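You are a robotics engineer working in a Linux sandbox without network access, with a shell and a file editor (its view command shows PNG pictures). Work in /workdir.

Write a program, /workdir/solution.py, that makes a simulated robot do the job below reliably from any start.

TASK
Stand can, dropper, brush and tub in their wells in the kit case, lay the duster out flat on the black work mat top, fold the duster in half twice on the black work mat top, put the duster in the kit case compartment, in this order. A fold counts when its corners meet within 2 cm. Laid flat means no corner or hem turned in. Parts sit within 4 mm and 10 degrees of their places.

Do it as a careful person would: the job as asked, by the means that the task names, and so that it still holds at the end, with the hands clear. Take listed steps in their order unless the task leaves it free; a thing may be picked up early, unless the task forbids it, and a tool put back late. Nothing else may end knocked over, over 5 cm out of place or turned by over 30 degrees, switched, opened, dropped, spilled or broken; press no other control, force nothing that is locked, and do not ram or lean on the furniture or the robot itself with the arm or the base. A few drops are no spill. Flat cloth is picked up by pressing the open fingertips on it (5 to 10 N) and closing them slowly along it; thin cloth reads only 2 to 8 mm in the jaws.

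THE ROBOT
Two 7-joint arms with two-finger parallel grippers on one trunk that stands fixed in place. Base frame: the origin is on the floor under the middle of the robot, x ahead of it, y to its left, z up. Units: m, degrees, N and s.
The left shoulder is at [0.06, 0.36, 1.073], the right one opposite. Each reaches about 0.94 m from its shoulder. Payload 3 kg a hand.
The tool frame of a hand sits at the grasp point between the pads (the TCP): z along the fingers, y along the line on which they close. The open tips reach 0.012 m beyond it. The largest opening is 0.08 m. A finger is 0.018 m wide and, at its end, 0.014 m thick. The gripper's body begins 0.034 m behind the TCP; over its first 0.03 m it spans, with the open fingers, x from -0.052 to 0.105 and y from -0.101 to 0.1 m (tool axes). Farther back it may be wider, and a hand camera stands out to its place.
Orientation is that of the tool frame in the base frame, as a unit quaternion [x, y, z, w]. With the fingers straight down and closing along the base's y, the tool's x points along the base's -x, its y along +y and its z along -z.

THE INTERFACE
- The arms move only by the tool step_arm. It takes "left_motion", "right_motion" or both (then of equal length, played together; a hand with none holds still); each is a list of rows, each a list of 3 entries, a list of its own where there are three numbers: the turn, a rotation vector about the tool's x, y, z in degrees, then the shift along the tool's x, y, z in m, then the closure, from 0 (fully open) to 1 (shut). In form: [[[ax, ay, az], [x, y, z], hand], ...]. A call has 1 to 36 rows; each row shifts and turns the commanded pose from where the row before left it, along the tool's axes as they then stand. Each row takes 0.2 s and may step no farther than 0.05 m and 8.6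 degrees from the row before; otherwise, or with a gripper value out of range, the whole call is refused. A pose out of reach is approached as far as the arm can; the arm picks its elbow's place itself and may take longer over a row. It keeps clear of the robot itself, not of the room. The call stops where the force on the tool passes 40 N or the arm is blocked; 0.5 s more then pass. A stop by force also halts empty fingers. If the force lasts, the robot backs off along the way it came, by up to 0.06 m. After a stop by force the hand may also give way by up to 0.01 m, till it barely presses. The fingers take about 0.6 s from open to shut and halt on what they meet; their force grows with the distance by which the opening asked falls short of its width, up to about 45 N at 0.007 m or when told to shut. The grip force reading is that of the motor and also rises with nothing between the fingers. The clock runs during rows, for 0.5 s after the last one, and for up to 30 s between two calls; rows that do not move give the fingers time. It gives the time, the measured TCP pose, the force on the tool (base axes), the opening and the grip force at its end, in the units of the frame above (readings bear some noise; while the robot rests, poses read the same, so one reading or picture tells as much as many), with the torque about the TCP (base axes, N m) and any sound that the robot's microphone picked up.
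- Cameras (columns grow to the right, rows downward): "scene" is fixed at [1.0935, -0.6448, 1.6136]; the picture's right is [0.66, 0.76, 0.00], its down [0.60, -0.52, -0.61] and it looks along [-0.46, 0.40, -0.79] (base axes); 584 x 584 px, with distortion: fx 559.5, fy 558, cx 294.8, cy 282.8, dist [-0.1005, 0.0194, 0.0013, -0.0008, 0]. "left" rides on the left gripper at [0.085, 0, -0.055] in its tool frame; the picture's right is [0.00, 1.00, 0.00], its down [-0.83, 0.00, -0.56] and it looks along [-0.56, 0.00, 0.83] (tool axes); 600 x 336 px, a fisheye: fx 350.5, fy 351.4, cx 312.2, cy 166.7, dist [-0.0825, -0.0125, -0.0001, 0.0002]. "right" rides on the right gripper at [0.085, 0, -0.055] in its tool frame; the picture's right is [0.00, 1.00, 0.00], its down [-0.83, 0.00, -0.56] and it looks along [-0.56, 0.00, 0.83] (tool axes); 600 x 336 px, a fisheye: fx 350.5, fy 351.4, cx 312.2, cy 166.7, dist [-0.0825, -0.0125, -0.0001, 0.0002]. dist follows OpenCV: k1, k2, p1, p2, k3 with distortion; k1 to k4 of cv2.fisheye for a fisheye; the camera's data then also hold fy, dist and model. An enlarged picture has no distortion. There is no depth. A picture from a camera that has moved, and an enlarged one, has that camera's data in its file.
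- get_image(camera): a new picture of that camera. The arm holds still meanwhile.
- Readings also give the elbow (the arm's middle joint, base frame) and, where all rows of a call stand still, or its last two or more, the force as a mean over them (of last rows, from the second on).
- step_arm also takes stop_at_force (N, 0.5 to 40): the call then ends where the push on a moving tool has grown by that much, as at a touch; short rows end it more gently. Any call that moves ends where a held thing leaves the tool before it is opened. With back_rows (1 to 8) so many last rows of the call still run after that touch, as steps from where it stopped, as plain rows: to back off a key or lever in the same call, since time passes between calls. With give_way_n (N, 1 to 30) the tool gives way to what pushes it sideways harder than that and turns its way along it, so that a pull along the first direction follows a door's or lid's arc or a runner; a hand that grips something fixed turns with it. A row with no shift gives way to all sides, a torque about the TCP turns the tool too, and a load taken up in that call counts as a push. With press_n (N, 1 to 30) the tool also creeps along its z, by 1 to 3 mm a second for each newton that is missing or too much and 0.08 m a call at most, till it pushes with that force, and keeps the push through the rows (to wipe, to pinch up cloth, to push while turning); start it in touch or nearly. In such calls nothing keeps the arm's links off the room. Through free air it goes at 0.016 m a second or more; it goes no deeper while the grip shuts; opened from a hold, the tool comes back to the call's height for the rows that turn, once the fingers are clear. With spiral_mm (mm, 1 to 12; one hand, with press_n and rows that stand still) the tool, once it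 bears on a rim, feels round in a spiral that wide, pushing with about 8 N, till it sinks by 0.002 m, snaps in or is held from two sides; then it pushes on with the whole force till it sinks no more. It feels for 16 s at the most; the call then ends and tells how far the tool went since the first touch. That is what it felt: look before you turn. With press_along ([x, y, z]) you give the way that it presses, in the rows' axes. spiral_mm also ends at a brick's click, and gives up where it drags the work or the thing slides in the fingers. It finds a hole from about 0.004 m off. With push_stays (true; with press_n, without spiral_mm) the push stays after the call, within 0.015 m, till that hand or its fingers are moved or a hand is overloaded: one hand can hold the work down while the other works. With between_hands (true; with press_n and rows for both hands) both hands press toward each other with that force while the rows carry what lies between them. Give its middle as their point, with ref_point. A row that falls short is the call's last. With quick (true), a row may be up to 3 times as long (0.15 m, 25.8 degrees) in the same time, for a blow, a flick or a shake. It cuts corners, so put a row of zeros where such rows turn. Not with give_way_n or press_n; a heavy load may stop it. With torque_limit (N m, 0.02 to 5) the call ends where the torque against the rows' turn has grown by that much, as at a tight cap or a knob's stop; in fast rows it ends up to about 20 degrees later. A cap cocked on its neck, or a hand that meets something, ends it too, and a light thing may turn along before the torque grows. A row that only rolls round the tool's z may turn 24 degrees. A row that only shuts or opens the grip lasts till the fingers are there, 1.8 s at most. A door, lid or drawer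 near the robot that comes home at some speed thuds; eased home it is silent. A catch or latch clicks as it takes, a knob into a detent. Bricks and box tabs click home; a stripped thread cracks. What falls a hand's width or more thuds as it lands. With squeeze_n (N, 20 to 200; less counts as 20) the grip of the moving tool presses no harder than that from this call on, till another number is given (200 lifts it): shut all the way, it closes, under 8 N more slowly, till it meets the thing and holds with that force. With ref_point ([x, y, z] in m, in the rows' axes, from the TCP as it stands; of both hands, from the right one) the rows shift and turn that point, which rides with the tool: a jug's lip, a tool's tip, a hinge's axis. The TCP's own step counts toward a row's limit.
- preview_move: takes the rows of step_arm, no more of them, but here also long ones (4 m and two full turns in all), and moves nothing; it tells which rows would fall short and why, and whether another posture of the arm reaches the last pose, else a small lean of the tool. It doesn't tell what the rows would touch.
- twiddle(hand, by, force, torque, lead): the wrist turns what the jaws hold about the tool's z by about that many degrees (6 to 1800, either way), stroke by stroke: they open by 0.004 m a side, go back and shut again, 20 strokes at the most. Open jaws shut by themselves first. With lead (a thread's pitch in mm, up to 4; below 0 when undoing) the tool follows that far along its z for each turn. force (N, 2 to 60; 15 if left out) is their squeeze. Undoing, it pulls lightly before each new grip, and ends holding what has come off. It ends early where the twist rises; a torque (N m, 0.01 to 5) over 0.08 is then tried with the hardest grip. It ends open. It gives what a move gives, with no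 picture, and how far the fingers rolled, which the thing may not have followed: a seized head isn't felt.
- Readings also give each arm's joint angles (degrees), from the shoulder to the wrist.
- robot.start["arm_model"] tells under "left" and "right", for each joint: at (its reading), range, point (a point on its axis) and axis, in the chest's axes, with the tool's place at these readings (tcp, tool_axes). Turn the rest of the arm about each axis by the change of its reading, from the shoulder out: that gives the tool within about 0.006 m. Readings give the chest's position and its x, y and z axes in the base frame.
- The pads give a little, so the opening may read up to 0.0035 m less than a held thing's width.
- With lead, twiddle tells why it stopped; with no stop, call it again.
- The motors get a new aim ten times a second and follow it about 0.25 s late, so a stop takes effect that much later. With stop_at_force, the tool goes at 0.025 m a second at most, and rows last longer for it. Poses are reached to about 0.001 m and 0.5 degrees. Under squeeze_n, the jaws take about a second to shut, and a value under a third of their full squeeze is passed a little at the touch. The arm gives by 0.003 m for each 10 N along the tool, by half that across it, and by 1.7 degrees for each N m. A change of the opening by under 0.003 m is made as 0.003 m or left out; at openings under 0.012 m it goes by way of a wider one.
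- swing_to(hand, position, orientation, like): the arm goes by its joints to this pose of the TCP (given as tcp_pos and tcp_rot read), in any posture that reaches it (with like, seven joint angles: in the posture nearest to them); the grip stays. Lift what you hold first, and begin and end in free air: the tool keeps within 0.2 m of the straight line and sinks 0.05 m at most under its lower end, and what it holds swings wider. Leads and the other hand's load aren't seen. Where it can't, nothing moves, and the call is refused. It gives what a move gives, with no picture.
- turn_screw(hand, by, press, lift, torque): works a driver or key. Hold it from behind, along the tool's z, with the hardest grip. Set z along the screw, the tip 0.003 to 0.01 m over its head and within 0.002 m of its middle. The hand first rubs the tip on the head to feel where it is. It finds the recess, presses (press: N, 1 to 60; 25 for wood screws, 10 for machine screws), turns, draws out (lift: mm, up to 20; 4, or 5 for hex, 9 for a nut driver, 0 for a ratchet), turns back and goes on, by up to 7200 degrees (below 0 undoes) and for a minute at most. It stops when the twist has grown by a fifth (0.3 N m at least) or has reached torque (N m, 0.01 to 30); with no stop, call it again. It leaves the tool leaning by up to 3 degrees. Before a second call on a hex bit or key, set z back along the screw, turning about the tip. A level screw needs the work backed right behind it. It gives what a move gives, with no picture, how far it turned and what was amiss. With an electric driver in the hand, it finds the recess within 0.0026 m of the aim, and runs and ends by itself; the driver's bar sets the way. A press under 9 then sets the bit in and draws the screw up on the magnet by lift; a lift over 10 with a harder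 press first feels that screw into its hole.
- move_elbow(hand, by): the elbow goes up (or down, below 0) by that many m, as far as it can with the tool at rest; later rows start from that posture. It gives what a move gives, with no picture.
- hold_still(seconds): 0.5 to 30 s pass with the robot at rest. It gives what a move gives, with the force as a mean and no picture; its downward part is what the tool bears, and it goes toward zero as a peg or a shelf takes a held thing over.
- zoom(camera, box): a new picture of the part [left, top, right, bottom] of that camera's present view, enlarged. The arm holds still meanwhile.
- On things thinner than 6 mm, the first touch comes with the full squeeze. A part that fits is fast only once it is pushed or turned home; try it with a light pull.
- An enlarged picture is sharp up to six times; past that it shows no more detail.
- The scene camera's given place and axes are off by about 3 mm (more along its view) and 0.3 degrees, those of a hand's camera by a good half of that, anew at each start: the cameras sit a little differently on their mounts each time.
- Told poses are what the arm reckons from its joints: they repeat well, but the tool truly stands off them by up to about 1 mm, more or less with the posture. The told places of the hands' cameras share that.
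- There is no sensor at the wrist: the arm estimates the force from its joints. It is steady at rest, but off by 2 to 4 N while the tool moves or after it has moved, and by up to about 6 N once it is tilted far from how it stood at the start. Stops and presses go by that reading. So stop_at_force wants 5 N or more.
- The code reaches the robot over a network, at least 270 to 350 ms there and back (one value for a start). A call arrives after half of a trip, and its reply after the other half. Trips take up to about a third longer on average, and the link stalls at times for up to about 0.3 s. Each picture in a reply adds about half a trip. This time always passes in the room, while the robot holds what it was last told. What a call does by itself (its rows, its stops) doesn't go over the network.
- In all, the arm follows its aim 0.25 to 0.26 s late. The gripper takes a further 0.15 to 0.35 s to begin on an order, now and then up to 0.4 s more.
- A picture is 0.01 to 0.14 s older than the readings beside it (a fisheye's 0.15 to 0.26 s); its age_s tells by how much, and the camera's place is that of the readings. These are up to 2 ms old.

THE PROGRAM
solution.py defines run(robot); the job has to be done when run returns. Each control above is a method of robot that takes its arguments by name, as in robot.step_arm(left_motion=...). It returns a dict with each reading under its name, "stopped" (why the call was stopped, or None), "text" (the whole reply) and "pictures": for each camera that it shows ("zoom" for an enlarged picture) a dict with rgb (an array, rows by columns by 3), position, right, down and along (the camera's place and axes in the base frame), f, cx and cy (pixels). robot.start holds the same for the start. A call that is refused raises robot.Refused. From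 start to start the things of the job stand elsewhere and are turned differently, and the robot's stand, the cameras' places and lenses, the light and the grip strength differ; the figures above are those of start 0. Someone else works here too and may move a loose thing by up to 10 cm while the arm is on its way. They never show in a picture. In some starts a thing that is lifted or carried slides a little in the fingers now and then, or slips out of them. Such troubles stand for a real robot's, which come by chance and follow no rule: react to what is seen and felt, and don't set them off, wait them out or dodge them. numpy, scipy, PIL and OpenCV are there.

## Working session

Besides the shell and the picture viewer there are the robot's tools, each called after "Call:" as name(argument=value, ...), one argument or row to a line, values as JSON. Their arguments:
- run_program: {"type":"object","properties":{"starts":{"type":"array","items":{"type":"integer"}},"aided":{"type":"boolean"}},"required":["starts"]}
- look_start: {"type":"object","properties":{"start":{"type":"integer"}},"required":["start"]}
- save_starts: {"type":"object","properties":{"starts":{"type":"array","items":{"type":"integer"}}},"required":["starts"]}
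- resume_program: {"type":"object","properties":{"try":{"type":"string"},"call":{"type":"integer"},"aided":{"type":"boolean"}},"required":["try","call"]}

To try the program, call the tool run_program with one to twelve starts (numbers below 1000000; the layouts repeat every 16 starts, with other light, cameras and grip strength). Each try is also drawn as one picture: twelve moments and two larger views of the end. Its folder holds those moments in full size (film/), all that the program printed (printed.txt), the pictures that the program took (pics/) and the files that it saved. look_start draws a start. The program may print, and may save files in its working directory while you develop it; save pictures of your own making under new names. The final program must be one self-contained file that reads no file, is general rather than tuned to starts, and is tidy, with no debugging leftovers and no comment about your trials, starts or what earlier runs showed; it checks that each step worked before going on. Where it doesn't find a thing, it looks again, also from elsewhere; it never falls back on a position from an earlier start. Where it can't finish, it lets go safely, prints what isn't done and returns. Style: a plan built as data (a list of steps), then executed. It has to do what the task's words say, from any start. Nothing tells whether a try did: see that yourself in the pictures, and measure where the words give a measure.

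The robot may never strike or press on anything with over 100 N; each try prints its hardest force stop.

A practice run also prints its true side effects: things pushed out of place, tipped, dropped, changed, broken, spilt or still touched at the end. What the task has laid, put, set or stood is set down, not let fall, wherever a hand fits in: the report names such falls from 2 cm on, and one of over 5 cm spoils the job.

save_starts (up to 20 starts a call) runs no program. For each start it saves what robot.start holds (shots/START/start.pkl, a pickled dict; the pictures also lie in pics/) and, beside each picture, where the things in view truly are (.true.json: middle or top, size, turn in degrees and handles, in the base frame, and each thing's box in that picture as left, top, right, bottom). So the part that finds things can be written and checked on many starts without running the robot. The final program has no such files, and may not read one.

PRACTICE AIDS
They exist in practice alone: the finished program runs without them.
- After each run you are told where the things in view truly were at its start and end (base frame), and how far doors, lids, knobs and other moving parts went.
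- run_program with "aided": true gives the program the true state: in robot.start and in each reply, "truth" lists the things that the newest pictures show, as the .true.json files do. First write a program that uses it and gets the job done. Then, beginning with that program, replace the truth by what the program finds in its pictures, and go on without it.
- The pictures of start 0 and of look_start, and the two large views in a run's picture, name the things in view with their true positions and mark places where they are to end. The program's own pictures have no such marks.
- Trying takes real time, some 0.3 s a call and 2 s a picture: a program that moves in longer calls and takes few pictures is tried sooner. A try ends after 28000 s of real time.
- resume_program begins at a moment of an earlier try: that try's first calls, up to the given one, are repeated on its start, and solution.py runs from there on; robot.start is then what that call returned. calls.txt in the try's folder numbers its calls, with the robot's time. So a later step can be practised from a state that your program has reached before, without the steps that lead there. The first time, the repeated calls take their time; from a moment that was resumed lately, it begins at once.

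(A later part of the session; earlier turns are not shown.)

```bash
cd /workdir && cat src/20_find.py src/25_outline.py
```

```text
# Each colour is a box in (log red/green, log blue/green, log brightness).
COLOURS = {
    "red": ((0.42, 9), (-0.45, 9), (0, 9)),
    "blue": ((-9, -0.22), (0.16, 9), (0, 9)),
    "leaf": ((-9, -0.36), (-9, -0.15), (0, 9)),
    "wood": ((0.03, 0.38), (-0.62, -0.20), (3.5, 9)),
    "black": ((-0.12, 0.22), (-0.22, 0.04), (0, 4.1)),
    "label": ((-0.16, 0.14), (-0.18, 0.16), (4.1, 9)),
    "table": ((-0.34, -0.10), (-0.27, -0.02), (4.2, 9)),
    "mat": ((-0.15, 0.07), (-0.03, 0.20), (3.5, 4.65)),
    "yellow": ((0.0, 0.46), (-9, -0.30), (3.0, 9)),
}


def colour_map(view, colour):
    """How well each pixel fits a colour, from 0 to 1."""
    logs = np.log(cv2.GaussianBlur(view.rgb, (0, 0), 0.7) + 8)
    features = (logs[..., 0] - logs[..., 1], logs[..., 2] - logs[..., 1], logs.mean(-1))
    fit = np.ones(logs.shape[:2], np.float32)
    for value, (low, high), soft in zip(features, COLOURS[colour], (0.05, 0.05, 0.15)):
        fit *= ramp(value, low - soft, low + soft) * (1 - ramp(value, high - soft, high + soft))
    return fit


# ---------------------------------------------------------------- the case and the mat

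@dataclass
class Frame:
    """A level frame on the table."""
    origin: np.ndarray
    yaw: float

    def to_base(self, x, y, z):
        x, y = np.asarray(x)[..., None], np.asarray(y)[..., None]
        return np.r_[self.origin, z] + x * heading(self.yaw) + y * heading(self.yaw + 90)

    def from_base(self, points):
        offset = np.asarray(points)[..., :2] - self.origin
        return np.stack([offset @ heading(self.yaw)[:2], offset @ heading(self.yaw + 90)[:2]], -1)


def within(xy, box, margin=0.0):
    return ((xy >= np.add(box[0], margin)) & (xy <= np.subtract(box[1], margin))).all(-1)


def match_pattern(view, image, z, pattern, radius, yaws, step):
    """The frame at which a level pattern (values and mask over its own x, y) fits an image best, and the fit."""
    plane = grid(np.subtract(BENCH[0], 0.1), np.add(BENCH[1], 0.1), step, z)
    flat = view.sample(plane, image)
    cells = grid((-radius, -radius), (radius + step / 2, radius + step / 2), step, z)
    middle = len(cells) // 2
    best = (None, -1.0)
    for yaw in yaws:
        values, mask = pattern(Frame(np.zeros(2), yaw).from_base(cells))
        mask = (mask / mask.sum()).astype(np.float32)
        values = values - (values * mask).sum()
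        values = (values / np.sqrt((values ** 2 * mask).sum()) * mask).astype(np.float32)
        product, mean, square = (cv2.matchTemplate(a, b, cv2.TM_CCORR)
                                 for a, b in ((flat, values), (flat, mask), (flat ** 2, mask)))
        fit = product / np.sqrt(np.maximum(square - mean ** 2, 0) + 0.003)
        i, j = np.unravel_index(fit.argmax(), fit.shape)
        if fit[i, j] > best[1]:
            best = (Frame(plane[i + middle, j + middle, :2], float(yaw)), float(fit[i, j]))
    return best


def find_case(view):
    """The case, roughly, by its pale block with the four dark wells."""
    def pattern(xy):
        values = within(xy, CASE_BLOCK).astype(float)
        for part in PARTS:
            values[np.hypot(xy[..., 0], xy[..., 1] - part.well_y) < part.well_radius] = 0
        return values, within(xy, ((-0.075, -0.103), CASE_OUTLINE[1]))

    brightness = np.log(view.rgb.mean(-1) + 8)
    case, fit = match_pattern(view, brightness, CASE_BLOCK_Z, pattern, 0.132, range(-180, 180, 6), 0.003)
    return case if fit > 0.45 else None


def follow_case(view, case):
    """The case, roughly, by its outline on the green table, whatever it holds."""
    def pattern(xy):
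        xy = xy + middle
        return within(xy, CASE_OUTLINE).astype(float), within(xy, CASE_OUTLINE, -0.025) & ~within(xy, CASE_OUTLINE, 0.03)

    middle = np.mean(CASE_OUTLINE, 0)
    found, fit = match_pattern(view, -colour_map(view, "table"), CASE_RIM_Z, pattern, 0.201,
                               case.yaw + np.arange(-30, 31, 2), 0.003)
    return replace(found, origin=found.to_base(*-middle, 0)[:2]) if fit > 0.6 else None


def find_mat(view):
    """The mat, roughly: a dark square on the green table."""
    def pattern(xy):
        size = np.abs(xy).max(-1)
        return (size < MAT_SIDE / 2).astype(float), (size < MAT_SIDE / 2 + 0.02) & (size > MAT_SIDE / 2 - 0.04)

    darkness = colour_map(view, "mat") - colour_map(view, "table")
    mat, fit = match_pattern(view, darkness, MAT_Z, pattern, 0.272, range(-45, 45, 3), 0.004)
    return mat if fit > 0.5 else None


def edge_offsets(view, points, normals, span, rising=False):
    """How far along each normal the clearest edge lies, and its strength (zero where none is seen)."""
    offsets = np.linspace(-span, span, 61)
    lines = points[:, None] + normals[:, None] * offsets[:, None]
    slope = ndimage.gaussian_filter1d(np.sqrt(view.sample(lines)), 0.0004 / (span / 30), axis=1, order=1,
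                                      mode="nearest") / (span / 30) * 0.001
    strength = slope.sum(-1) / np.sqrt(3) if rising else np.linalg.norm(slope, axis=-1)
    peak = (strength * (1 - 0.5 * (offsets / span) ** 2)).argmax(1)
    seen = view.shows(lines).all(1) & (peak > 1) & (peak < len(offsets) - 2)
    return offsets[peak], np.where(seen, strength[np.arange(len(points)), peak], 0.0)


def fit_wells(views, case, wells=PARTS, mount=None):
    """Fit the case to the wells' rims; without a known mount, fit the camera's seat as well."""
    around = np.array([heading(a) for a in range(0, 360, 6)])
    start = np.r_[case.origin, np.radians(case.yaw), CASE_BLOCK_Z, np.zeros(6) if mount is None else mount]
    spread = np.r_[0.1, 0.1, 0.5 if mount is None else 0.1, 0.002, np.repeat([0.003, 0.002], 3) * (1 if mount is None else 1e-3)]

    def centres(x):
        for view in views:
            view.seat(x[4:])
        return Frame(x[:2], np.degrees(x[2])).to_base(np.zeros(len(wells)), [p.well_y for p in wells], x[3])

    def misfit(scaled):
        x = start + scaled * spread
        middles, errors = centres(x), [np.tile(scaled, 150)]
        for view, k, local in rays:
            ray = local @ view.axes.T
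            hits = view.origin + ray * (x[3] - view.origin[2]) / ray[:, 2:]
            errors.append((np.linalg.norm(hits - middles[k], axis=1) - wells[k].well_radius) / 0.0005)
        return np.concatenate(errors)

    scaled = np.zeros(len(start))
    for span in (0.007, 0.004, 0.002):
        middles, rays = centres(start + scaled * spread), []
        for view in views:
            for k, part in enumerate(wells):
                rim = middles[k] + around * part.well_radius
                offset, strength = edge_offsets(view, rim, around, span, rising=True)
                rays.append((view, k, ((rim + around * offset[:, None] - view.origin) @ view.axes)[strength > 0.3]))
        scaled = least_squares(misfit, scaled, loss="soft_l1" if span > 0.005 else "cauchy").x
    x = start + scaled * spread
    on_rim = (np.abs(misfit(scaled)[150 * len(start):]) < 1).sum() / (len(around) * len(views) * len(wells))
    return Frame(x[:2], np.degrees(x[2])), x[4:], on_rim


# ---------------------------------------------------------------- the parts

def stands(axis):
    return axis[2] > 0.9


def part_maps(view, part):
    return {colour: colour_map(view, colour) for colour in {band[2] for band in part.bands}}


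def part_scores(view, maps, part, feet, axis):
    """How well the part's colours fit the picture with its foot at each of `feet`, from 0 to 1."""
    sight = view.origin - feet - axis * part.height / 2
    sight /= np.linalg.norm(sight, axis=1, keepdims=True)
    steep = sight @ axis
    facing = sight - steep[:, None] * axis
    facing /= np.linalg.norm(facing, axis=1, keepdims=True) + 1e-9
    side = np.cross(axis, facing)

    def points(heights, radii, angles):
        h, r, a = (v.reshape(-1, 1) for v in np.broadcast_arrays(heights, radii, np.radians(angles)))
        return feet[:, None] + h * axis + r * (np.cos(a) * facing[:, None] + np.sin(a) * side[:, None])

    top = part.rings[-1][1]
    patches = [(part.bands[-1][2], points(part.height, 0.7 * top, np.arange(0, 360, 60)),
                points(part.height, top + 0.005, [120, 180, 240]), np.pi * top ** 2 * np.maximum(steep, 0))]
    for low, high, colour in part.bands:
        heights = np.linspace(low, high, 3)[:, None]
        radii = part.radius_at(heights)
        patches.append((colour, points(heights, radii, [-55, -20, 20, 55]), points(heights, radii + 0.005, [-90, 90]),
                        2 * radii.mean() * (high - low) * np.sqrt(1 - steep ** 2)))
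    logs, total = 0.0, 1e-9
    for colour, skin, beside, area in patches:
        fit = view.sample(skin, maps[colour]).mean(1)
        if colour == "label":
            fit = ramp(fit, -0.1, 0.7)
        fit = fit * (1 - (0.3 if colour == "label" else 0.9) * view.sample(beside, maps[colour]).mean(1))
        logs = logs + np.sqrt(area) * np.log(fit + 0.03)
        total = total + np.sqrt(area)
    return np.exp(logs / total)


def find_part(views, part, ground, slope=90):
    """The foot and axis of the part where it rests, at a slope, on one of the ground's points; None if unseen."""
    maps = [part_maps(view, part) for view in views]
    marks = [((low + high) / 2, view, cv2.dilate(colours[colour], np.ones((5, 5), np.uint8)))
             for low, high, colour in part.bands if colour != "label" for view, colours in zip(views, maps)]
    first, (level, rise, _) = marks[0][0], heading(slope)
    points = ground + UP * (part.radius * level + max(first * rise, (first - part.height) * rise))
    if slope < 90:
        points = points[np.all([view.sample(points, nearby) > 0.2 for _, view, nearby in marks[:len(views)]], 0)]
    best = (0.5, None)
    for azimuth in range(0, 360, 8) if slope < 90 else [0]:
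        axis = level * heading(azimuth) + rise * UP
        feet = points - axis * first
        for height, view, nearby in marks:
            facing = view.origin - feet
            facing -= np.outer(facing @ axis, axis)
            facing /= np.linalg.norm(facing, axis=1, keepdims=True) + 1e-9
            feet = feet[view.sample(feet + axis * height + facing * part.radius_at(height), nearby) > 0.2]
        if len(feet):
            feet = feet[::len(feet) // (1000 if slope < 90 else 8000) + 1]
            scores = np.mean([part_scores(view, colours, part, feet, axis) for view, colours in zip(views, maps)], 0)
            close = (scores >= 0.93 * scores.max()) & (np.linalg.norm(feet - feet[scores.argmax()], axis=1) < 0.01)
            best = max(best, (scores.max(), (feet[close].mean(0), axis)), key=lambda found: found[0])
    return best[1]


def part_edges(view, part, foot, axis, heights, span):
    """Points of the part's visible rings and sides between two heights, the directions across them and their edges."""
    facing = view.origin - foot
    facing = unit(facing - facing @ axis * axis)
    side = np.cross(axis, facing)
    points, tangents = [], []
    for height, radius in part.rings:
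        top_seen = height == part.height and (view.origin - foot) @ axis > height
        for a in np.radians(np.arange(-174, 180, 12) if top_seen else np.arange(-66, 67, 12)):
            points.append(foot + height * axis + radius * (np.cos(a) * facing + np.sin(a) * side))
            tangents.append(np.cos(a) * side - np.sin(a) * facing)
    distance = (view.origin - foot) @ facing
    for height in np.arange(0.003, part.height - 0.003, 0.002):
        radius = part.radius_at(height)
        lean = radius / max(distance, radius)
        for sign in (-1, 1):
            points.append(foot + height * axis + radius * (lean * facing + sign * np.sqrt(1 - lean ** 2) * side))
            tangents.append(axis)
    points = np.array(points)
    normals = np.cross(tangents, points - view.origin)
    normals /= np.linalg.norm(normals, axis=1, keepdims=True)
    kept = (np.abs((points - foot) @ axis - np.mean(heights)) <= np.ptp(heights) / 2 + 1e-6) & view.shows(points)
    return points[kept], normals[kept], *edge_offsets(view, points[kept], normals[kept], span)


def fit_part(views, part, foot, axis, shift, lean, heights=(0, 1)):
    """Refine a part's foot and axis by its edges. `shift` and `lean` tell how far they may be off."""
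    first_foot, first_axis = foot, axis
    stiffness = 1 / np.r_[shift, [lean] * 3]
    for span in (0.004, 0.002, 0.001):
        edges = [part_edges(view, part, foot, axis, heights, span) for view in views]
        points, normals, offset, strength = map(np.concatenate, zip(*edges))
        pivot = foot + axis * part.grip_height
        moved = np.r_[pivot - first_foot - first_axis * part.grip_height, np.cross(first_axis, axis)]
        rows = np.c_[normals, np.cross(points - pivot, normals)]
        change = np.zeros(6)
        for scale in span * np.array([1, 0.5, 0.25, 0.2, 0.2]):
            weight = ramp(strength, 0.2, 1.2) / (1 + ((rows @ change - offset) / scale) ** 2) / 0.001 ** 2
            change = np.linalg.solve(rows.T * weight @ rows + np.diag(stiffness ** 2),
                                     rows.T * weight @ offset - stiffness ** 2 * moved)
        axis = Rotation.from_rotvec(change[3:]).apply(axis)
        foot = pivot + change[:3] - axis * part.grip_height
    on_edge = (np.abs(rows @ change - offset) < 0.0005) & (strength > 0.3)
    return foot, axis, on_edge.sum() / max(len(points), 30)


def find_fallen_part(views, part, ground, slopes=(90, 0, 30)):
    """As `find_part` for a part that may stand, lie or lean: its edges tell which."""
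    fits, sunk = [], 0.0005 if len(views) == 1 else 0.005
    for slope in slopes:
        spot = find_part(views, part, ground, slope)
        if spot:
            for shift, lean in ((0.01, 0.16 if slope < 90 else 0.01), (0.003, 0.1)):
                *spot, quality = fit_part(views, part, *spot, (shift, shift, sunk), lean)
            fits.append((quality, tuple(spot)))
    quality, spot = max(fits, key=lambda fit: fit[0], default=(0, None))
    return spot if quality > 0.55 else None


def fills_well(view, part, well):
    """Whether the part's colours show above its well."""
    above = replace(part, bands=tuple(band for band in part.bands if band[0] > CASE_BLOCK_Z - CASE_FLOOR_Z))
    feet = grid(well[:2] - 0.006, well[:2] + 0.007, 0.002, well[2]).reshape(-1, 3)
    return part_scores(view, part_maps(view, above), above, feet, UP).max() > 0.5


def sits_at(view, part, well):
    """Whether the part's edges show it upright and all the way down in its well."""
    foot, axis, quality = fit_part([view], part, well, UP, (0.002, 0.002, 0.004), 0.05, (0.029, 1))
    off = foot + axis * part.height / 2 - well - UP * part.height / 2
    return quality > 0.45 and np.linalg.norm(off[:2]) < 0.006 and off[2] < 0.008 and axis[2] > np.cos(np.radians(8))


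# ---------------------------------------------------------------- the duster

DUSTER_SIDE = 0.268
CLOTH_Z = 0.745


class Outline:
    """The duster seen from above: its rim, counter-clockwise, in steps of a millimetre."""

    def __init__(self, rim):
        self.rim = rim
        flat = rim[:, :2].astype(np.float32)
        moments = cv2.moments(flat)
        self.middle = np.array([moments["m10"] / moments["m00"], moments["m01"] / moments["m00"], CLOTH_Z])
        self.share = moments["m00"] / DUSTER_SIDE ** 2        # of the whole duster's area
        self.hull = np.sort(cv2.convexHull(flat, returnPoints=False).ravel())

    def corner_indices(self):
        """The four points of the rim that span the largest quadrilateral."""
        x, y = self.rim[self.hull, :2].T
        spans = ((x[None, :, None] - x[:, None, None]) * (y - y[:, None, None])
                 - (y[None, :, None] - y[:, None, None]) * (x - x[:, None, None]))
        a, c = np.unravel_index(np.ptp(spans, axis=2).argmax(), spans.shape[:2])
        return np.sort(self.hull[[a, c, spans[a, c].argmin(), spans[a, c].argmax()]])

    def corners(self, forward=0.0):
        """Near left, near right, far right and far left, for one who faces along a heading."""
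        corners = self.rim[self.corner_indices()]
        ways = np.array([heading(forward + a) for a in (135, 225, 315, 45)])
        return max((np.roll(corners, k, 0) for k in range(4)), key=lambda turned: (turned * ways).sum())

    def beside(self, point, millimetres):
        """The point of the rim that far on from another."""
        return self.rim[(np.linalg.norm(self.rim - point, axis=1).argmin() + millimetres) % len(self.rim)]

    def bluntest_corner(self):
        """The largest of the corners' angles."""
        arms = [[unit(self.beside(corner, k) - corner) for k in (-22, 22)] for corner in self.corners()]
        return np.degrees(np.arccos(min(a @ b for a, b in arms)))

    def has_sides(self, short, long):
        """Whether two sides lie within one range of lengths and two within another."""
        corners = self.corners()
        sides = np.sort(np.linalg.norm(corners - np.roll(corners, 1, 0), axis=1))
        return all(low < side < high for side, (low, high) in zip(sides, (short, short, long, long)))


def find_duster(view, around, reach, step=0.001):
    """The outline of the largest yellow patch near a place, or None."""
    plane = grid(around[:2] - reach, around[:2] + reach, step, CLOTH_Z)
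    mask = (view.sample(plane, colour_map(view, "yellow")) > 0.5).astype(np.uint8)
    mask = cv2.morphologyEx(mask, cv2.MORPH_CLOSE, np.ones((3, 3), np.uint8))
    patch = max(cv2.findContours(mask, cv2.RETR_EXTERNAL, cv2.CHAIN_APPROX_NONE)[0], key=cv2.contourArea, default=None)
    if patch is None or cv2.contourArea(patch) * step ** 2 < 0.08 * DUSTER_SIDE ** 2:
        return None
    rim = ndimage.gaussian_filter1d(plane[patch[:, 0, 1], patch[:, 0, 0]], 1.0, axis=0, mode="wrap")
    along = np.cumsum(np.linalg.norm(rim - np.roll(rim, 1, 0), axis=1))
    return Outline(np.stack([np.interp(np.arange(0, along[-1], 0.001), along, v, period=along[-1]) for v in rim.T], -1))
```

```bash
cd /workdir && cat src/30_arms.py src/40_parts.py
```

```text
# ---------------------------------------------------------------- the arms

class Trouble(Exception):
    """A step did not go as planned."""


DOWN = Rotation.from_quat([0, 1, 0, 0])
FULL_OPENING = 0.08
SHOULDERS = {"left": np.array([0.06, 0.36, 1.073]), "right": np.array([0.06, -0.36, 1.073])}
LENS = np.array([0.085, 0.0, -0.055])       # a hand camera's place in the tool frame


@dataclass(frozen=True, eq=False)
class Pose:
    """A hand's pose. At yaw 0 the jaws close along y; `lean` tilts the fingers toward +x and +y (degrees)."""
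    at: np.ndarray
    yaw: float
    lean: tuple = (0.0, 0.0)
    opening: float = 0.0

    @property
    def turn(self):
        tilt = Rotation.from_rotvec(np.cross([*self.lean[:2], 0.0], UP), degrees=True)
        return tilt * Rotation.from_euler("z", self.yaw, degrees=True) * DOWN

    @property
    def pointing(self):
        return self.turn.apply(UP)

    def turned_to(self, turn):
        """This pose with another orientation, its yaw counted on from the present one."""
        pointing = turn.apply(UP)
        lean = unit(pointing[:2]) * np.degrees(np.arccos(np.clip(-pointing[2], -1, 1)))
        extra = (turn.inv() * replace(self, lean=lean).turn).as_rotvec(degrees=True)[2]
        return replace(self, yaw=self.yaw + extra, lean=lean)

    def tipped(self, old, new):
        """This pose turned the shortest way that takes one direction to another."""
        return self.turned_to(Rotation.align_vectors([new], [old])[0] * self.turn)

    def shifted(self, by):
        return replace(self, at=self.at + np.asarray(by, float))

    def raised_to(self, z):
        return replace(self, at=np.r_[self.at[:2], z])

    def opened(self, opening):
        return replace(self, opening=opening)

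    def toward(self, other, share):
        def mix(a, b):
            return np.add(a, share * np.subtract(b, a))
        return Pose(mix(self.at, other.at), mix(self.yaw, other.yaw), mix(self.lean[:2], other.lean[:2]),
                    mix(self.opening, other.opening))

    def degrees_to(self, other):
        return np.linalg.norm([other.yaw - self.yaw, *np.subtract(other.lean[:2], self.lean[:2])])


def looking_at(target, distance, yaw, lean=(0.0, 0.0), opening=FULL_OPENING):
    """The pose whose camera has a target at that distance, in the part of its picture free of the fingers."""
    pose = Pose(np.asarray(target, float), yaw, lean, opening)
    sight = np.array([-np.sin(np.radians(28)), 0.0, np.cos(np.radians(28))])
    return pose.shifted(-pose.turn.apply(LENS + distance * sight))


def reach_left(hand, pose):
    """How much farther the arm could stretch at a pose."""
    pointing = pose.pointing
    to_shoulder = SHOULDERS[hand] - (pose.at - 0.207 * pointing)
    along = to_shoulder @ pointing
    return 0.708 - np.hypot(along, np.linalg.norm(to_shoulder - along * pointing) - 0.088)


class Arms:
    """Moves the hands through poses and keeps their last readings."""

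    def __init__(self, robot):
        self.robot = robot
        self.pose = {hand: Pose(np.zeros(3), 0.0, opening=robot.start[hand + "_width"]) for hand in SHOULDERS}
        self.read(robot.start)

    def read(self, reply):
        self.reply = reply
        for hand, pose in self.pose.items():
            pose = pose.turned_to(Rotation.from_quat(reply[hand + "_tcp_rot"]))
            self.pose[hand] = replace(pose, at=np.array(reply[hand + "_tcp_pos"], float))

    def width(self, hand):
        return self.reply[hand + "_width"]

    def rows(self, hand, poses):
        rows = []
        for a, b in zip([self.pose[hand], *poses], poses):
            back = a.turn.inv()
            rows.append([(back * b.turn).as_rotvec(degrees=True).tolist(), back.apply(b.at - a.at).tolist(),
                         float(np.clip(1 - b.opening / FULL_OPENING, 0, 1))])
        return rows

    def between(self, ways, step, degrees):
        """Fill in poses so that no row is longer than `step` or turns more than `degrees`."""
        filled = {hand: [self.pose[hand]] for hand in ways}
        for goals in zip(*ways.values()):
            legs = [(poses[-1], goal) for poses, goal in zip(filled.values(), goals)]
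            count = int(max(max(np.linalg.norm(b.at - a.at) / step, a.degrees_to(b) / degrees) for a, b in legs)) + 1
            for poses, (a, b) in zip(filled.values(), legs):
                poses += [a.toward(b, (k + 1) / count) for k in range(count)]
        return {hand: poses[1:] for hand, poses in filled.items()}

    def play(self, ways, step=0.04, **options):
        """Lead each hand through its list of poses; tells why the motion was stopped, if it was."""
        filled = self.between(ways, step, 7.5)
        for first in range(0, len(next(iter(filled.values()))), 36):
            batch = {hand: poses[first:first + 36] for hand, poses in filled.items()}
            reply = self.robot.step_arm(**{hand + "_motion": self.rows(hand, poses) for hand, poses in batch.items()},
                                        **options)
            self.pose.update({hand: poses[-1] for hand, poses in batch.items()})
            self.read(reply)
            if reply["stopped"]:
                return reply["stopped"]
            for hand, poses in batch.items():
                if "press_n" not in options and np.linalg.norm(self.pose[hand].at - poses[-1].at) > 0.014:
                    return f"the {hand} arm fell short"
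        return None

    def move(self, ways, step=0.04, **options):
        """As `play`, where nothing should stop the hands."""
        stopped = self.play(ways, step, **options)
        if stopped:
            raise Trouble(stopped)

    def unwind(self, hand):
        """Bring an arm whose shoulder has wound up back to a plain posture. The hand must be high, in free air."""
        joints, pose = self.reply[hand + "_joint angles"], self.pose[hand]
        if max(abs(joints[0]), abs(joints[2])) > 55:
            with suppress(self.robot.Refused):
                self.read(self.robot.swing_to(hand=hand, position=pose.at.tolist(), orientation=pose.turn.as_quat().tolist(),
                                              like=[0, 0, 0, 120, 0, 60, float(pose.yaw)]))

    def can_follow(self, hand, poses):
        rows = self.rows(hand, self.between({hand: poses}, 1.0, 45)[hand])
        return not any("fall short" in key for key in self.robot.preview_move(**{hand + "_motion": rows}))


class Eyes:
    """Takes pictures, with each camera's seat as far as it is known."""

    def __init__(self, robot, arms):
        self.robot, self.arms = robot, arms
        self.first = robot.start["pictures"]
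        self.first_pose = dict(arms.pose)
        self.mount = {camera: None for camera in self.first}

    def look(self, camera):
        return View(self.robot.get_image(camera=camera)["pictures"][camera], self.mount[camera])

    def lens(self, camera):
        """The camera as it stands now, without a new picture."""
        picture = dict(self.first[camera])
        if camera in SHOULDERS:
            then, now = self.first_pose[camera], self.arms.pose[camera]
            turn = now.turn * then.turn.inv()
            picture.update({axis: turn.apply(picture[axis]) for axis in ("right", "down", "along")},
                           position=now.at + turn.apply(picture["position"] - then.at))
        return View(picture)

    def zoom(self, camera, target, radius):
        """An enlarged picture of what lies within a radius of a target."""
        lens = self.lens(camera)
        size = np.array(lens.rgb.shape[1::-1])
        half = min(lens.focal[0] * radius / np.linalg.norm(target - lens.origin), size.min() / 2)
        middle = np.clip(lens.project(target), half, size - half)
        box = [int(v) for v in (*(middle - half), *(middle + half))]
        return View(self.robot.zoom(camera=camera, box=box)["pictures"]["zoom"], self.mount[camera])


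# ---------------------------------------------------------------- keeping clear

def hand_boxes(opening):
    """The hand, with the space between its jaws, as boxes (low corner, high corner) in the tool frame."""
    boxes = [((-.022, -.102, -.060), (.022, .102, -.034)), ((-.032, -.102, -.126), (.032, .102, -.060)),
             ((-.052, -.022, -.110), (0.0, .022, -.050)), ((.073, -.016, -.090), (.114, .016, -.046)),
             ((.030, -.012, -.110), (.090, .012, -.070)), ((-.050, -.050, -.250), (.050, .050, -.110))]
    for back, front, thickness in ((-.005, .012, .016), (-.020, -.005, .021), (-.034, -.020, .026)):
        outer = opening / 2 + thickness
        boxes.append(((-.0105, -outer, back), (.0105, outer, front)))
    return np.array(boxes)


def clearance(pose, points):
    """The gap between the hand and the nearest of the points, or the table."""
    boxes, turn = hand_boxes(pose.opening), pose.turn.as_matrix()
    middles, halves = boxes.mean(1), (boxes[:, 1] - boxes[:, 0]) / 2
    gap = pose.at[2] + (middles @ turn[2] - halves @ np.abs(turn[2])).min() - MAT_Z
    local = (points[np.linalg.norm(points - pose.at, axis=1) < 0.2] - pose.at) @ turn
    outside = np.abs(local[:, None] - middles) - halves
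    return (np.linalg.norm(np.maximum(outside, 0), axis=-1) + np.minimum(outside.max(-1), 0)).min(initial=gap)


def part_skin(part, foot, axis=UP):
    """Points all over a part."""
    across = unit(np.cross(axis, [0.3, 0.5, 0.8]))
    spokes = Rotation.from_rotvec(np.outer(np.arange(0, 360, 30), axis), degrees=True).apply(across)
    heights = np.linspace(0, part.height, 11)[:, None, None]
    return np.r_[(foot + heights * axis + part.radius_at(heights) * spokes).reshape(-1, 3), [foot + part.height * axis]]


def case_skin(case):
    """Points all over the rim of the case and its block of wells."""
    cells = grid(CASE_OUTLINE[0], np.add(CASE_OUTLINE[1], 0.003), 0.00645, 0).reshape(-1, 3)[:, :2]
    rim, block = cells[~within(cells, CASE_OUTLINE, 0.005)], cells[within(cells, CASE_BLOCK)][::2]
    return np.r_[case.to_base(*rim.T, CASE_RIM_Z), case.to_base(*block.T, CASE_BLOCK_Z)]


# ---------------------------------------------------------------- the bench

TRAVEL_Z = 0.93         # an empty hand passes over everything on the bench at this height
PARKED = {"left": Pose(np.array([0.45, 0.48, 1.05]), -45.0, opening=FULL_OPENING),
          "right": Pose(np.array([0.50, -0.45, 1.02]), 0.0, opening=FULL_OPENING)}


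class Bench:
    """The robot at its bench, and where the case and the mat are."""

    def __init__(self, robot):
        self.arms = Arms(robot)
        self.eyes = Eyes(robot, self.arms)
        self.case = self.mat = None

    def has_bearings(self):
        return self.eyes.mount["right"] is not None

    def way_to(self, hand, pose):
        """The way of an empty hand to a pose, over everything."""
        return [end.raised_to(TRAVEL_Z) for end in (self.arms.pose[hand], pose) if end.at[2] < TRAVEL_Z] + [pose]

    def travel(self, hand, pose):
        self.arms.move({hand: self.way_to(hand, pose)}, step=0.048)

    def look_at(self, target, distance, yaw, radius):
        """An enlarged picture of a place from the right hand, which leans forward as far as the arm needs."""
        poses = [looking_at(target, distance, yaw, (tilt, 0)) for tilt in (0, 10, 20, 30)]
        self.travel("right", next((pose for pose in poses if reach_left("right", pose) > 0.005), poses[-1]))
        return self.eyes.zoom("right", target, radius)

    def overviews(self):
        """Pictures of the whole bench, from one place after another."""
        yield View(self.eyes.first["scene"])
        for hand in SHOULDERS:
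            self.travel(hand, PARKED[hand].shifted([-0.15, 0, 0]))
        yield self.eyes.look("scene")
        for y in (-0.5, -0.15):
            self.travel("right", looking_at([0.75, y, TABLE_Z], 0.5, 0))
            yield self.eyes.look("right")

    def get_bearings(self):
        """Find the mat and the case, and seat the right hand's camera by the wells."""
        self.case = self.mat = None
        for view in self.overviews():
            self.case, self.mat = self.case or find_case(view), self.mat or find_mat(view)
            if self.case and self.mat:
                break
        else:
            raise Trouble("the mat or the case is not to be seen")
        self.travel("left", PARKED["left"])
        views = []
        for yaw, tilt, distance in ((90, 20, 0.28), (0, 0, 0.30), (0, 15, 0.22), (-90, 20, 0.26)):
            middle = self.case.to_base(0, 0, CASE_BLOCK_Z)
            self.travel("right", looking_at(middle, distance, yaw, (tilt, 0)))
            views.append(self.eyes.zoom("right", middle, 0.11 if views else 0.13))
            if len(views) == 1:
                self.case = find_case(views[0]) or self.case
        self.case, mount, on_rim = fit_wells(views, self.case)
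        if on_rim < 0.6:
            raise Trouble("the wells are not where they seemed to be")
        self.eyes.mount["right"] = mount

    def look_at_case(self):
        """Find the case anew from above."""
        for distance, radius in ((0.45, 0.2), (0.6, 0.3)):
            view = self.look_at(self.case.to_base(*np.mean(CASE_OUTLINE, 0), CASE_RIM_Z), distance, 0, radius)
            case = follow_case(view, self.case)
            if case:
                self.case = case
                return
        raise Trouble("the case is not to be seen")

    def clear_hands(self):
        """Open the hands where they are, and take them away from the bench."""
        arms = self.arms
        for hand, parked in PARKED.items():
            arms.play({hand: [arms.pose[hand].opened(min(arms.width(hand) + 0.01, FULL_OPENING))]})
            arms.play({hand: self.way_to(hand, parked)}, step=0.048)

    def ground(self, around, reach):
        """Points of whatever a thing may rest on near a place."""
        points = grid(np.subtract(around[:2], reach), np.add(around[:2], reach), 0.0015, TABLE_Z).reshape(-1, 3)
        points[np.abs(self.mat.from_base(points)).max(1) < MAT_SIDE / 2, 2] = MAT_Z
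        for box, z in ((CASE_OUTLINE, CASE_FLOOR_Z), (CASE_BLOCK, CASE_BLOCK_Z)):
            points[within(self.case.from_base(points), box), 2] = z
        return points


# ---------------------------------------------------------------- standing the parts in their wells

LOOK_Z = 0.862          # no point of a hand is lower than this while it looks at a part
WELL_DEPTH = CASE_BLOCK_Z - CASE_FLOOR_Z
LOOKOUTS = ((-0.05, 0.16, -90, 12), (-0.05, 0.16, 90, 12), (-0.05, 0.0, 0, 10), (-0.05, 0.42, 0, 10),
            (0.15, 0.1, 0, 25), (-0.05, -0.2, 0, 10))       # x and y in the case's frame, the hand's yaw and tilt
REST = (-0.02, -0.04)                                       # where on the mat a fallen part is stood up again
SIDINGS = ((0.05, 0.10), (0.09, -0.02), (-0.13, -0.10))     # where on the mat a part that is in the way may wait
TILTS = (0, 10, 20, 25, 30, 38)                             # of the fingers against a standing part
TAPS = [radius * heading(a) for radius, step in ((0, 360), (0.0015, 60), (0.003, 40)) for a in range(0, 360, step)]
< truncated lines 316-401 >
... else to the mat, upright or lying handily."""
        rest, top = self.bench.mat.to_base(*REST, MAT_Z), [part.grip_height]
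        return [((self.well(part), UP), product(top, TILTS)), ((rest, UP), product(top, TILTS + (-35, -50, -58))),
                ((rest + part.radius * UP, heading(130)), product(top + [0.04, 0.02], (90, 75, 60, 105, 120)))]

    def plan_grip(self, part, goals):
        """The pose that takes a part, the one that puts it down with that grip, and its foot and axis there; or None."""
        obstacles = self.obstacles(part)
        for goal, holds in goals:
            options = []
            for height, tilt in holds:
                picks, places = (sorted(((rate_grip(pose, obstacles), pose) for pose in
                                         grips(*spot, height, tilt, part.grip_width + slack)), key=lambda rated: -rated[0])[:3]
                                 for spot, slack in ((self.spots[part], 0.018), (goal, 0.008)))
                options += [(min(a, b) + 0.2 * (a + b) - 0.00004 * min(abs(tilt), abs(tilt - 90)), pick, place)
                            for a, pick in picks for b, place in places if a > 0.001 and b > 0.002]
            for _, pick, place in sorted(options, key=lambda option: -option[0])[:12]:
                way = [*self.bench.way_to("right", backed_off(pick)), pick, pick.shifted(0.07 * UP),
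                       place.shifted(0.07 * UP), place, backed_off(place)]
                if self.arms.can_follow("right", way):
                    return pick, place.opened(0), goal
        return None

    def roll_clear(self, part):
        """Roll a lying part, under the shut fingertips, to the side where it has more room; tells whether there is any."""
        obstacles = self.obstacles(part)
        foot, axis = self.spots[part]
        middle, across = foot + axis * part.height * 0.35, unit(np.cross(UP, axis))
        side = max((across, -across), key=lambda way: cKDTree(obstacles).query(middle + 0.035 * way)[0])

        def rating(pose):
            return min(rate_grip(pose.shifted(way * side), obstacles) for way in (0, 0.036))

        over = middle + (part.radius + 0.012) * UP - 0.008 * side
        pose = max((Pose(over, yaw, (tilt, 0)) for yaw in range(-130, 200, 10) for tilt in (0, 20, 35)), key=rating)
        if rating(pose) < 0.003:
            return False
        del self.spots[part]
        self.bench.travel("right", backed_off(pose))
        self.arms.move({"right": [pose.shifted(0.008 * UP)]}, step=0.005, stop_at_force=7)
        self.arms.play({"right": [pose.shifted(-0.004 * UP)]}, step=0.002, stop_at_force=5)
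        self.arms.play({"right": [self.arms.pose["right"].shifted(0.036 * side)]}, step=0.003, press_n=5,
                       press_along=pose.turn.inv().apply(-UP).tolist())
        return True

    def look_closely(self, part):
        """Measure a part that may have fallen from two sides; from a third where it is hidden."""
        foot, axis = self.spots.pop(part)
        middle, views = foot + axis * part.height / 2, []
        space = np.reshape([grid(middle[:2] - 0.07, middle[:2] + 0.07, 0.003, z)
                            for z in np.arange(TABLE_Z, CASE_RIM_Z + 0.004, 0.004)], (-1, 3))
        for yaw in (-70, 70, 0):
            views.append(self.bench.look_at(middle, 0.3, yaw, 0.1))
            for earlier in views[:-1]:
                spot = find_fallen_part([earlier, views[-1]], part, space, (90, *range(-30, 70, 15)))
                if spot:
                    self.spots[part] = spot
                    return

    def look_from_grip(self, part, pick):
        """Measure a standing part from before its grip; returns the grip, or None if things are not as planned."""
        self.bench.travel("right", backed_off(pick))
        before = dict(self.spots)
        if part in self.note(self.eyes.look("right"), [other for other in before if stands(before[other][1])], pick.at, 0.16):
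            foot, axis = self.spots[part]
            view = self.eyes.zoom("right", foot + axis * part.height / 2, 0.65 * part.height)
            for shift, lean in ((0.01, 0.01), (0.003, 0.05)):
                foot, axis, quality = fit_part([view], part, foot, axis, (shift, shift, 0.0005), lean)
            if quality > 0.5:
                self.spots[part] = (foot, axis)
                pick = replace(pick, at=grip_point(foot, axis, part.grip_height))
                undisturbed = all(self.spots[other] is spot for other, spot in before.items() if other is not part)
                roomy = undisturbed or rate_grip(pick, self.obstacles(part)) > 0.004
                return pick if roomy and np.linalg.norm(foot - before[part][0]) < 0.012 else None
            self.unsure.add(part)
        del self.spots[part]
        return None

    def line_up(self, part, goals):
        """Find a part and bring the hand before it; returns what `plan_grip` does."""
        for _ in range(6):
            if part not in self.spots:
                self.survey(part)
            if part in self.unsure:
                self.look_closely(part)
            if part not in self.spots:
                continue
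            plan, standing = self.plan_grip(part, goals(part)), stands(self.spots[part][1])
            if plan is None:
                if standing or not self.roll_clear(part):
                    return None
            elif not standing:
                self.bench.travel("right", backed_off(plan[0]))
                return plan
            elif pick := self.look_from_grip(part, plan[0]):
                return pick, *plan[1:]
        raise Trouble(f"the {part.name} cannot be made out")

    def held(self, pose, hold):
        """Foot and axis, in the base frame, of a part that a hand at a pose holds."""
        return pose.at + pose.turn.apply(hold[0]), pose.turn.apply(hold[1])

    def measure_held(self, part, hold):
        """The foot and axis of the held part in the tool frame, starting from an earlier measure; None if unseen."""
        pose = self.arms.pose["right"]
        foot, axis = self.held(pose, hold)
        view = self.eyes.zoom("right", foot + axis * part.grip_height * 0.45, 0.6 * part.grip_height + 0.015)
        fits = [fit_part([view], part, foot - axis * sunk, axis, (0.004, 0.004, 0.006), 0.1, (0, part.grip_height - 0.012))
                for sunk in (0, 0.005, 0.01, -0.005)]
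        foot, axis, quality = max(fits, key=lambda fit: fit[2])
        return pose.turn.inv().apply([foot - pose.at, axis]) if quality > 0.5 else None

    def take(self, part, pick):
        """Grip a part. Returns by how much the camera misjudges its foot and axis in the jaws."""
        arms = self.arms
        foot, axis = self.spots.pop(part)
        self.unsure.add(part)
        arms.move({"right": [pick.toward(backed_off(pick), 0.75)]}, step=0.02)
        arms.move({"right": [pick]}, step=0.005, stop_at_force=7)
        arms.move({"right": [pick.opened(0)]})
        if abs(arms.width("right") - part.grip_width) > 0.007:
            raise Trouble(f"the {part.name} is not in the jaws")
        pose = arms.pose["right"]
        self.in_hand, self.hold = part, pose.turn.inv().apply([foot - pose.at, axis])
        self.hold[0, 1] = -self.hold[1, 1] * part.grip_height       # the jaws centre it
        seen = self.measure_held(part, self.hold)
        return np.zeros((2, 3)) if seen is None else seen - self.hold

    def carry(self, part, goal):
        """Carry the part in the hand to a pose, no higher than needed: straight, or round the wells."""
        start, obstacles = self.arms.pose["right"], self.obstacles(part)
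        nearest, aside = cKDTree(obstacles), -0.07 * heading(self.bench.case.yaw)

        def clear(way):
            poses = [a.toward(b, share) for a, b in zip(way, way[1:]) for share in np.linspace(0, 1, 13)]
            skin = np.concatenate([part_skin(part, *self.held(pose, self.hold)) for pose in poses])
            return skin[:, 2].min() > MAT_Z + 0.012 and nearest.query(skin)[0].min() > 0.014 and all(
                clearance(pose, obstacles) > 0.012 for pose in poses)

        ways = ([pose.raised_to(z) for pose in (start, *via, goal)]
                for z in np.arange(max(start.at[2], goal.at[2]), 1.0, 0.01)
                for via in ([], [goal.shifted(aside)], [start.shifted(aside), goal.shifted(aside)]))
        way = next(filter(clear, ways), [start.raised_to(1.0), goal.raised_to(1.0)])
        self.arms.move({"right": [*way, goal]}, step=0.03)

    def seat(self, foot, axis):
        """The pose, turned as little as may be, that brings the held part to a foot and an axis."""
        pose = self.arms.pose["right"]
        pose = pose.tipped(pose.turn.apply(self.hold[1]), axis)
        return replace(pose, at=foot - pose.turn.apply(self.hold[0]))

    def refit_case(self, view):
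        """Follow a small shift of the case by the rims of its empty wells; tells whether they were found."""
        known = self.bench.case
        for shift, enough in [(np.zeros(3), 0.3)] + [(0.009 * heading(a), 0.55) for a in range(0, 360, 60)]:
            case, _, on_rim = fit_wells([view], replace(known, origin=known.origin + shift[:2]), self.loose(),
                                        self.eyes.mount["right"])
            if on_rim > enough and abs(case.yaw - known.yaw) < 4:
                self.bench.case = case
                return True
        return False

    def tap_into_well(self, seat):
        """Let the held part down to its seat; where it meets the rim, try again a little to the side."""
        arms = self.arms
        arms.move({"right": [seat.shifted((WELL_DEPTH + 0.02) * UP)]}, step=0.02)
        for offset in TAPS:
            aim, now = seat.shifted(offset), arms.pose["right"]
            over = aim.shifted((WELL_DEPTH + 0.006) * UP)
            arms.move({"right": [now.raised_to(max(over.at[2], now.at[2])), over]}, step=0.02)
            if not arms.play({"right": [aim.shifted((WELL_DEPTH - 0.009) * UP)]}, step=0.002, stop_at_force=7):
                arms.play({"right": [aim.shifted(-0.006 * UP)]}, step=0.003, stop_at_force=7)
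            if arms.pose["right"].at[2] < seat.at[2] + 0.009:
                return True
        arms.move({"right": [seat.shifted((WELL_DEPTH + 0.035) * UP)]})
        return False

    def lower_into_well(self, part, misjudged):
        """Line the held part up with its well by sight, and let it down till it stands on the well's floor."""
        seen = self.measure_held(part, self.hold + misjudged)
        if seen is not None and (np.linalg.norm(seen - misjudged - self.hold, axis=1) > (0.003, 0.04)).any():
            self.hold = seen - misjudged        # it has slid in the jaws
        view = self.eyes.look("right")
        in_sight = view.shows([self.well(other) + WELL_DEPTH * UP for other in self.loose() if other is not part] or
                              [self.well(part) + WELL_DEPTH * UP], border=25).mean()
        if not self.refit_case(view) and in_sight > 0.6:
            raise Trouble("the wells are not where they were")
        if not self.tap_into_well(self.seat(self.well(part), UP)):
            raise Trouble(f"the {part.name} does not go into its well")

    def set_down(self, part, place, goal):
        """Carry the held part to the mat and lower it there."""
        self.carry(part, place.shifted(0.02 * UP))
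        self.arms.play({"right": [self.seat(*goal).shifted(rise * UP) for rise in (0.015, -0.008)]},
                       step=0.002, stop_at_force=6)
        self.let_go()
        self.spots[part] = goal

    def let_go(self):
        self.in_hand = None
        opened = self.arms.pose["right"].opened(self.arms.width("right") + 0.01)
        self.arms.move({"right": [opened]})
        self.arms.play({"right": [backed_off(opened)]}, step=0.015)

    def check_wells(self):
        """Look at the row of wells and note which parts sit in theirs."""
        middle = self.bench.case.to_base(0, 0, CASE_BLOCK_Z + 0.03)
        self.bench.travel("right", looking_at(middle, 0.27, self.bench.case.yaw, (15, 0)))
        view = self.eyes.zoom("right", middle, 0.12)
        empty = [part for part in PARTS if not fills_well(view, part, self.well(part))]
        self.seated = [part for part in PARTS if part not in empty]
        if empty:
            self.refit_case(view)
        self.seated = [part for part in self.seated if sits_at(view, part, self.well(part))]

    def make_room(self, part):
        """Take the loose part that is nearest to a hemmed-in one away to the mat."""
        def room(point, but):
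            return min((np.linalg.norm(foot - point) for other, (foot, _) in self.spots.items() if other is not but), default=1)

        def sidings(other):
            place = max((self.bench.mat.to_base(*xy, MAT_Z) for xy in SIDINGS), key=partial(room, but=other))
            return [((place, UP), product([other.grip_height], TILTS)),
                    ((place + other.radius * UP, heading(130)), product([0.04], (90, 75, 105)))]

        here = grip_point(*self.spots[part], part.grip_height)
        gaps = {other: np.linalg.norm((foot - here)[:2]) for other, (foot, _) in self.spots.items() if other is not part}
        for other in sorted((other for other in gaps if gaps[other] < 0.16), key=gaps.get):
            if plan := self.line_up(other, sidings):
                self.take(other, plan[0])
                self.set_down(other, *plan[1:])
                return
        self.spots = {}
        raise Trouble(f"there is no room to take the {part.name}")

    def stand(self, part):
        """Take a part and stand it in its well, by way of the mat where no grip suits both ends."""
        for _ in range(7):
            plan = self.line_up(part, self.goals)
            if plan is None:
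                self.make_room(part)
                continue
            pick, place, goal = plan
            misjudged = self.take(part, pick)
            if np.allclose(goal[0], self.well(part)):
                self.carry(part, place.shifted(0.06 * UP))
                self.lower_into_well(part, misjudged)
                self.let_go()
                self.check_wells()
                return
            self.set_down(part, place, goal)

    def recover(self):
        """After a mishap: set down what the hand still holds, and find the case again."""
        self.arms.read(self.arms.robot.hold_still(seconds=1.0))
        part, pose = self.in_hand, self.arms.pose["right"]
        if part and self.arms.width("right") > 0.005:
            axis, rest = self.held(pose, self.hold)[1], self.bench.mat.to_base(*REST, MAT_Z)
            goal = (rest, UP) if axis[2] > 0.5 else (rest + part.radius * UP, unit(axis * [1, 1, 0]))
            self.set_down(part, self.seat(*goal), goal)
        else:
            self.spots, self.unsure = {}, set(PARTS)
            self.let_go()
        self.bench.look_at_case()
        self.check_wells()
```

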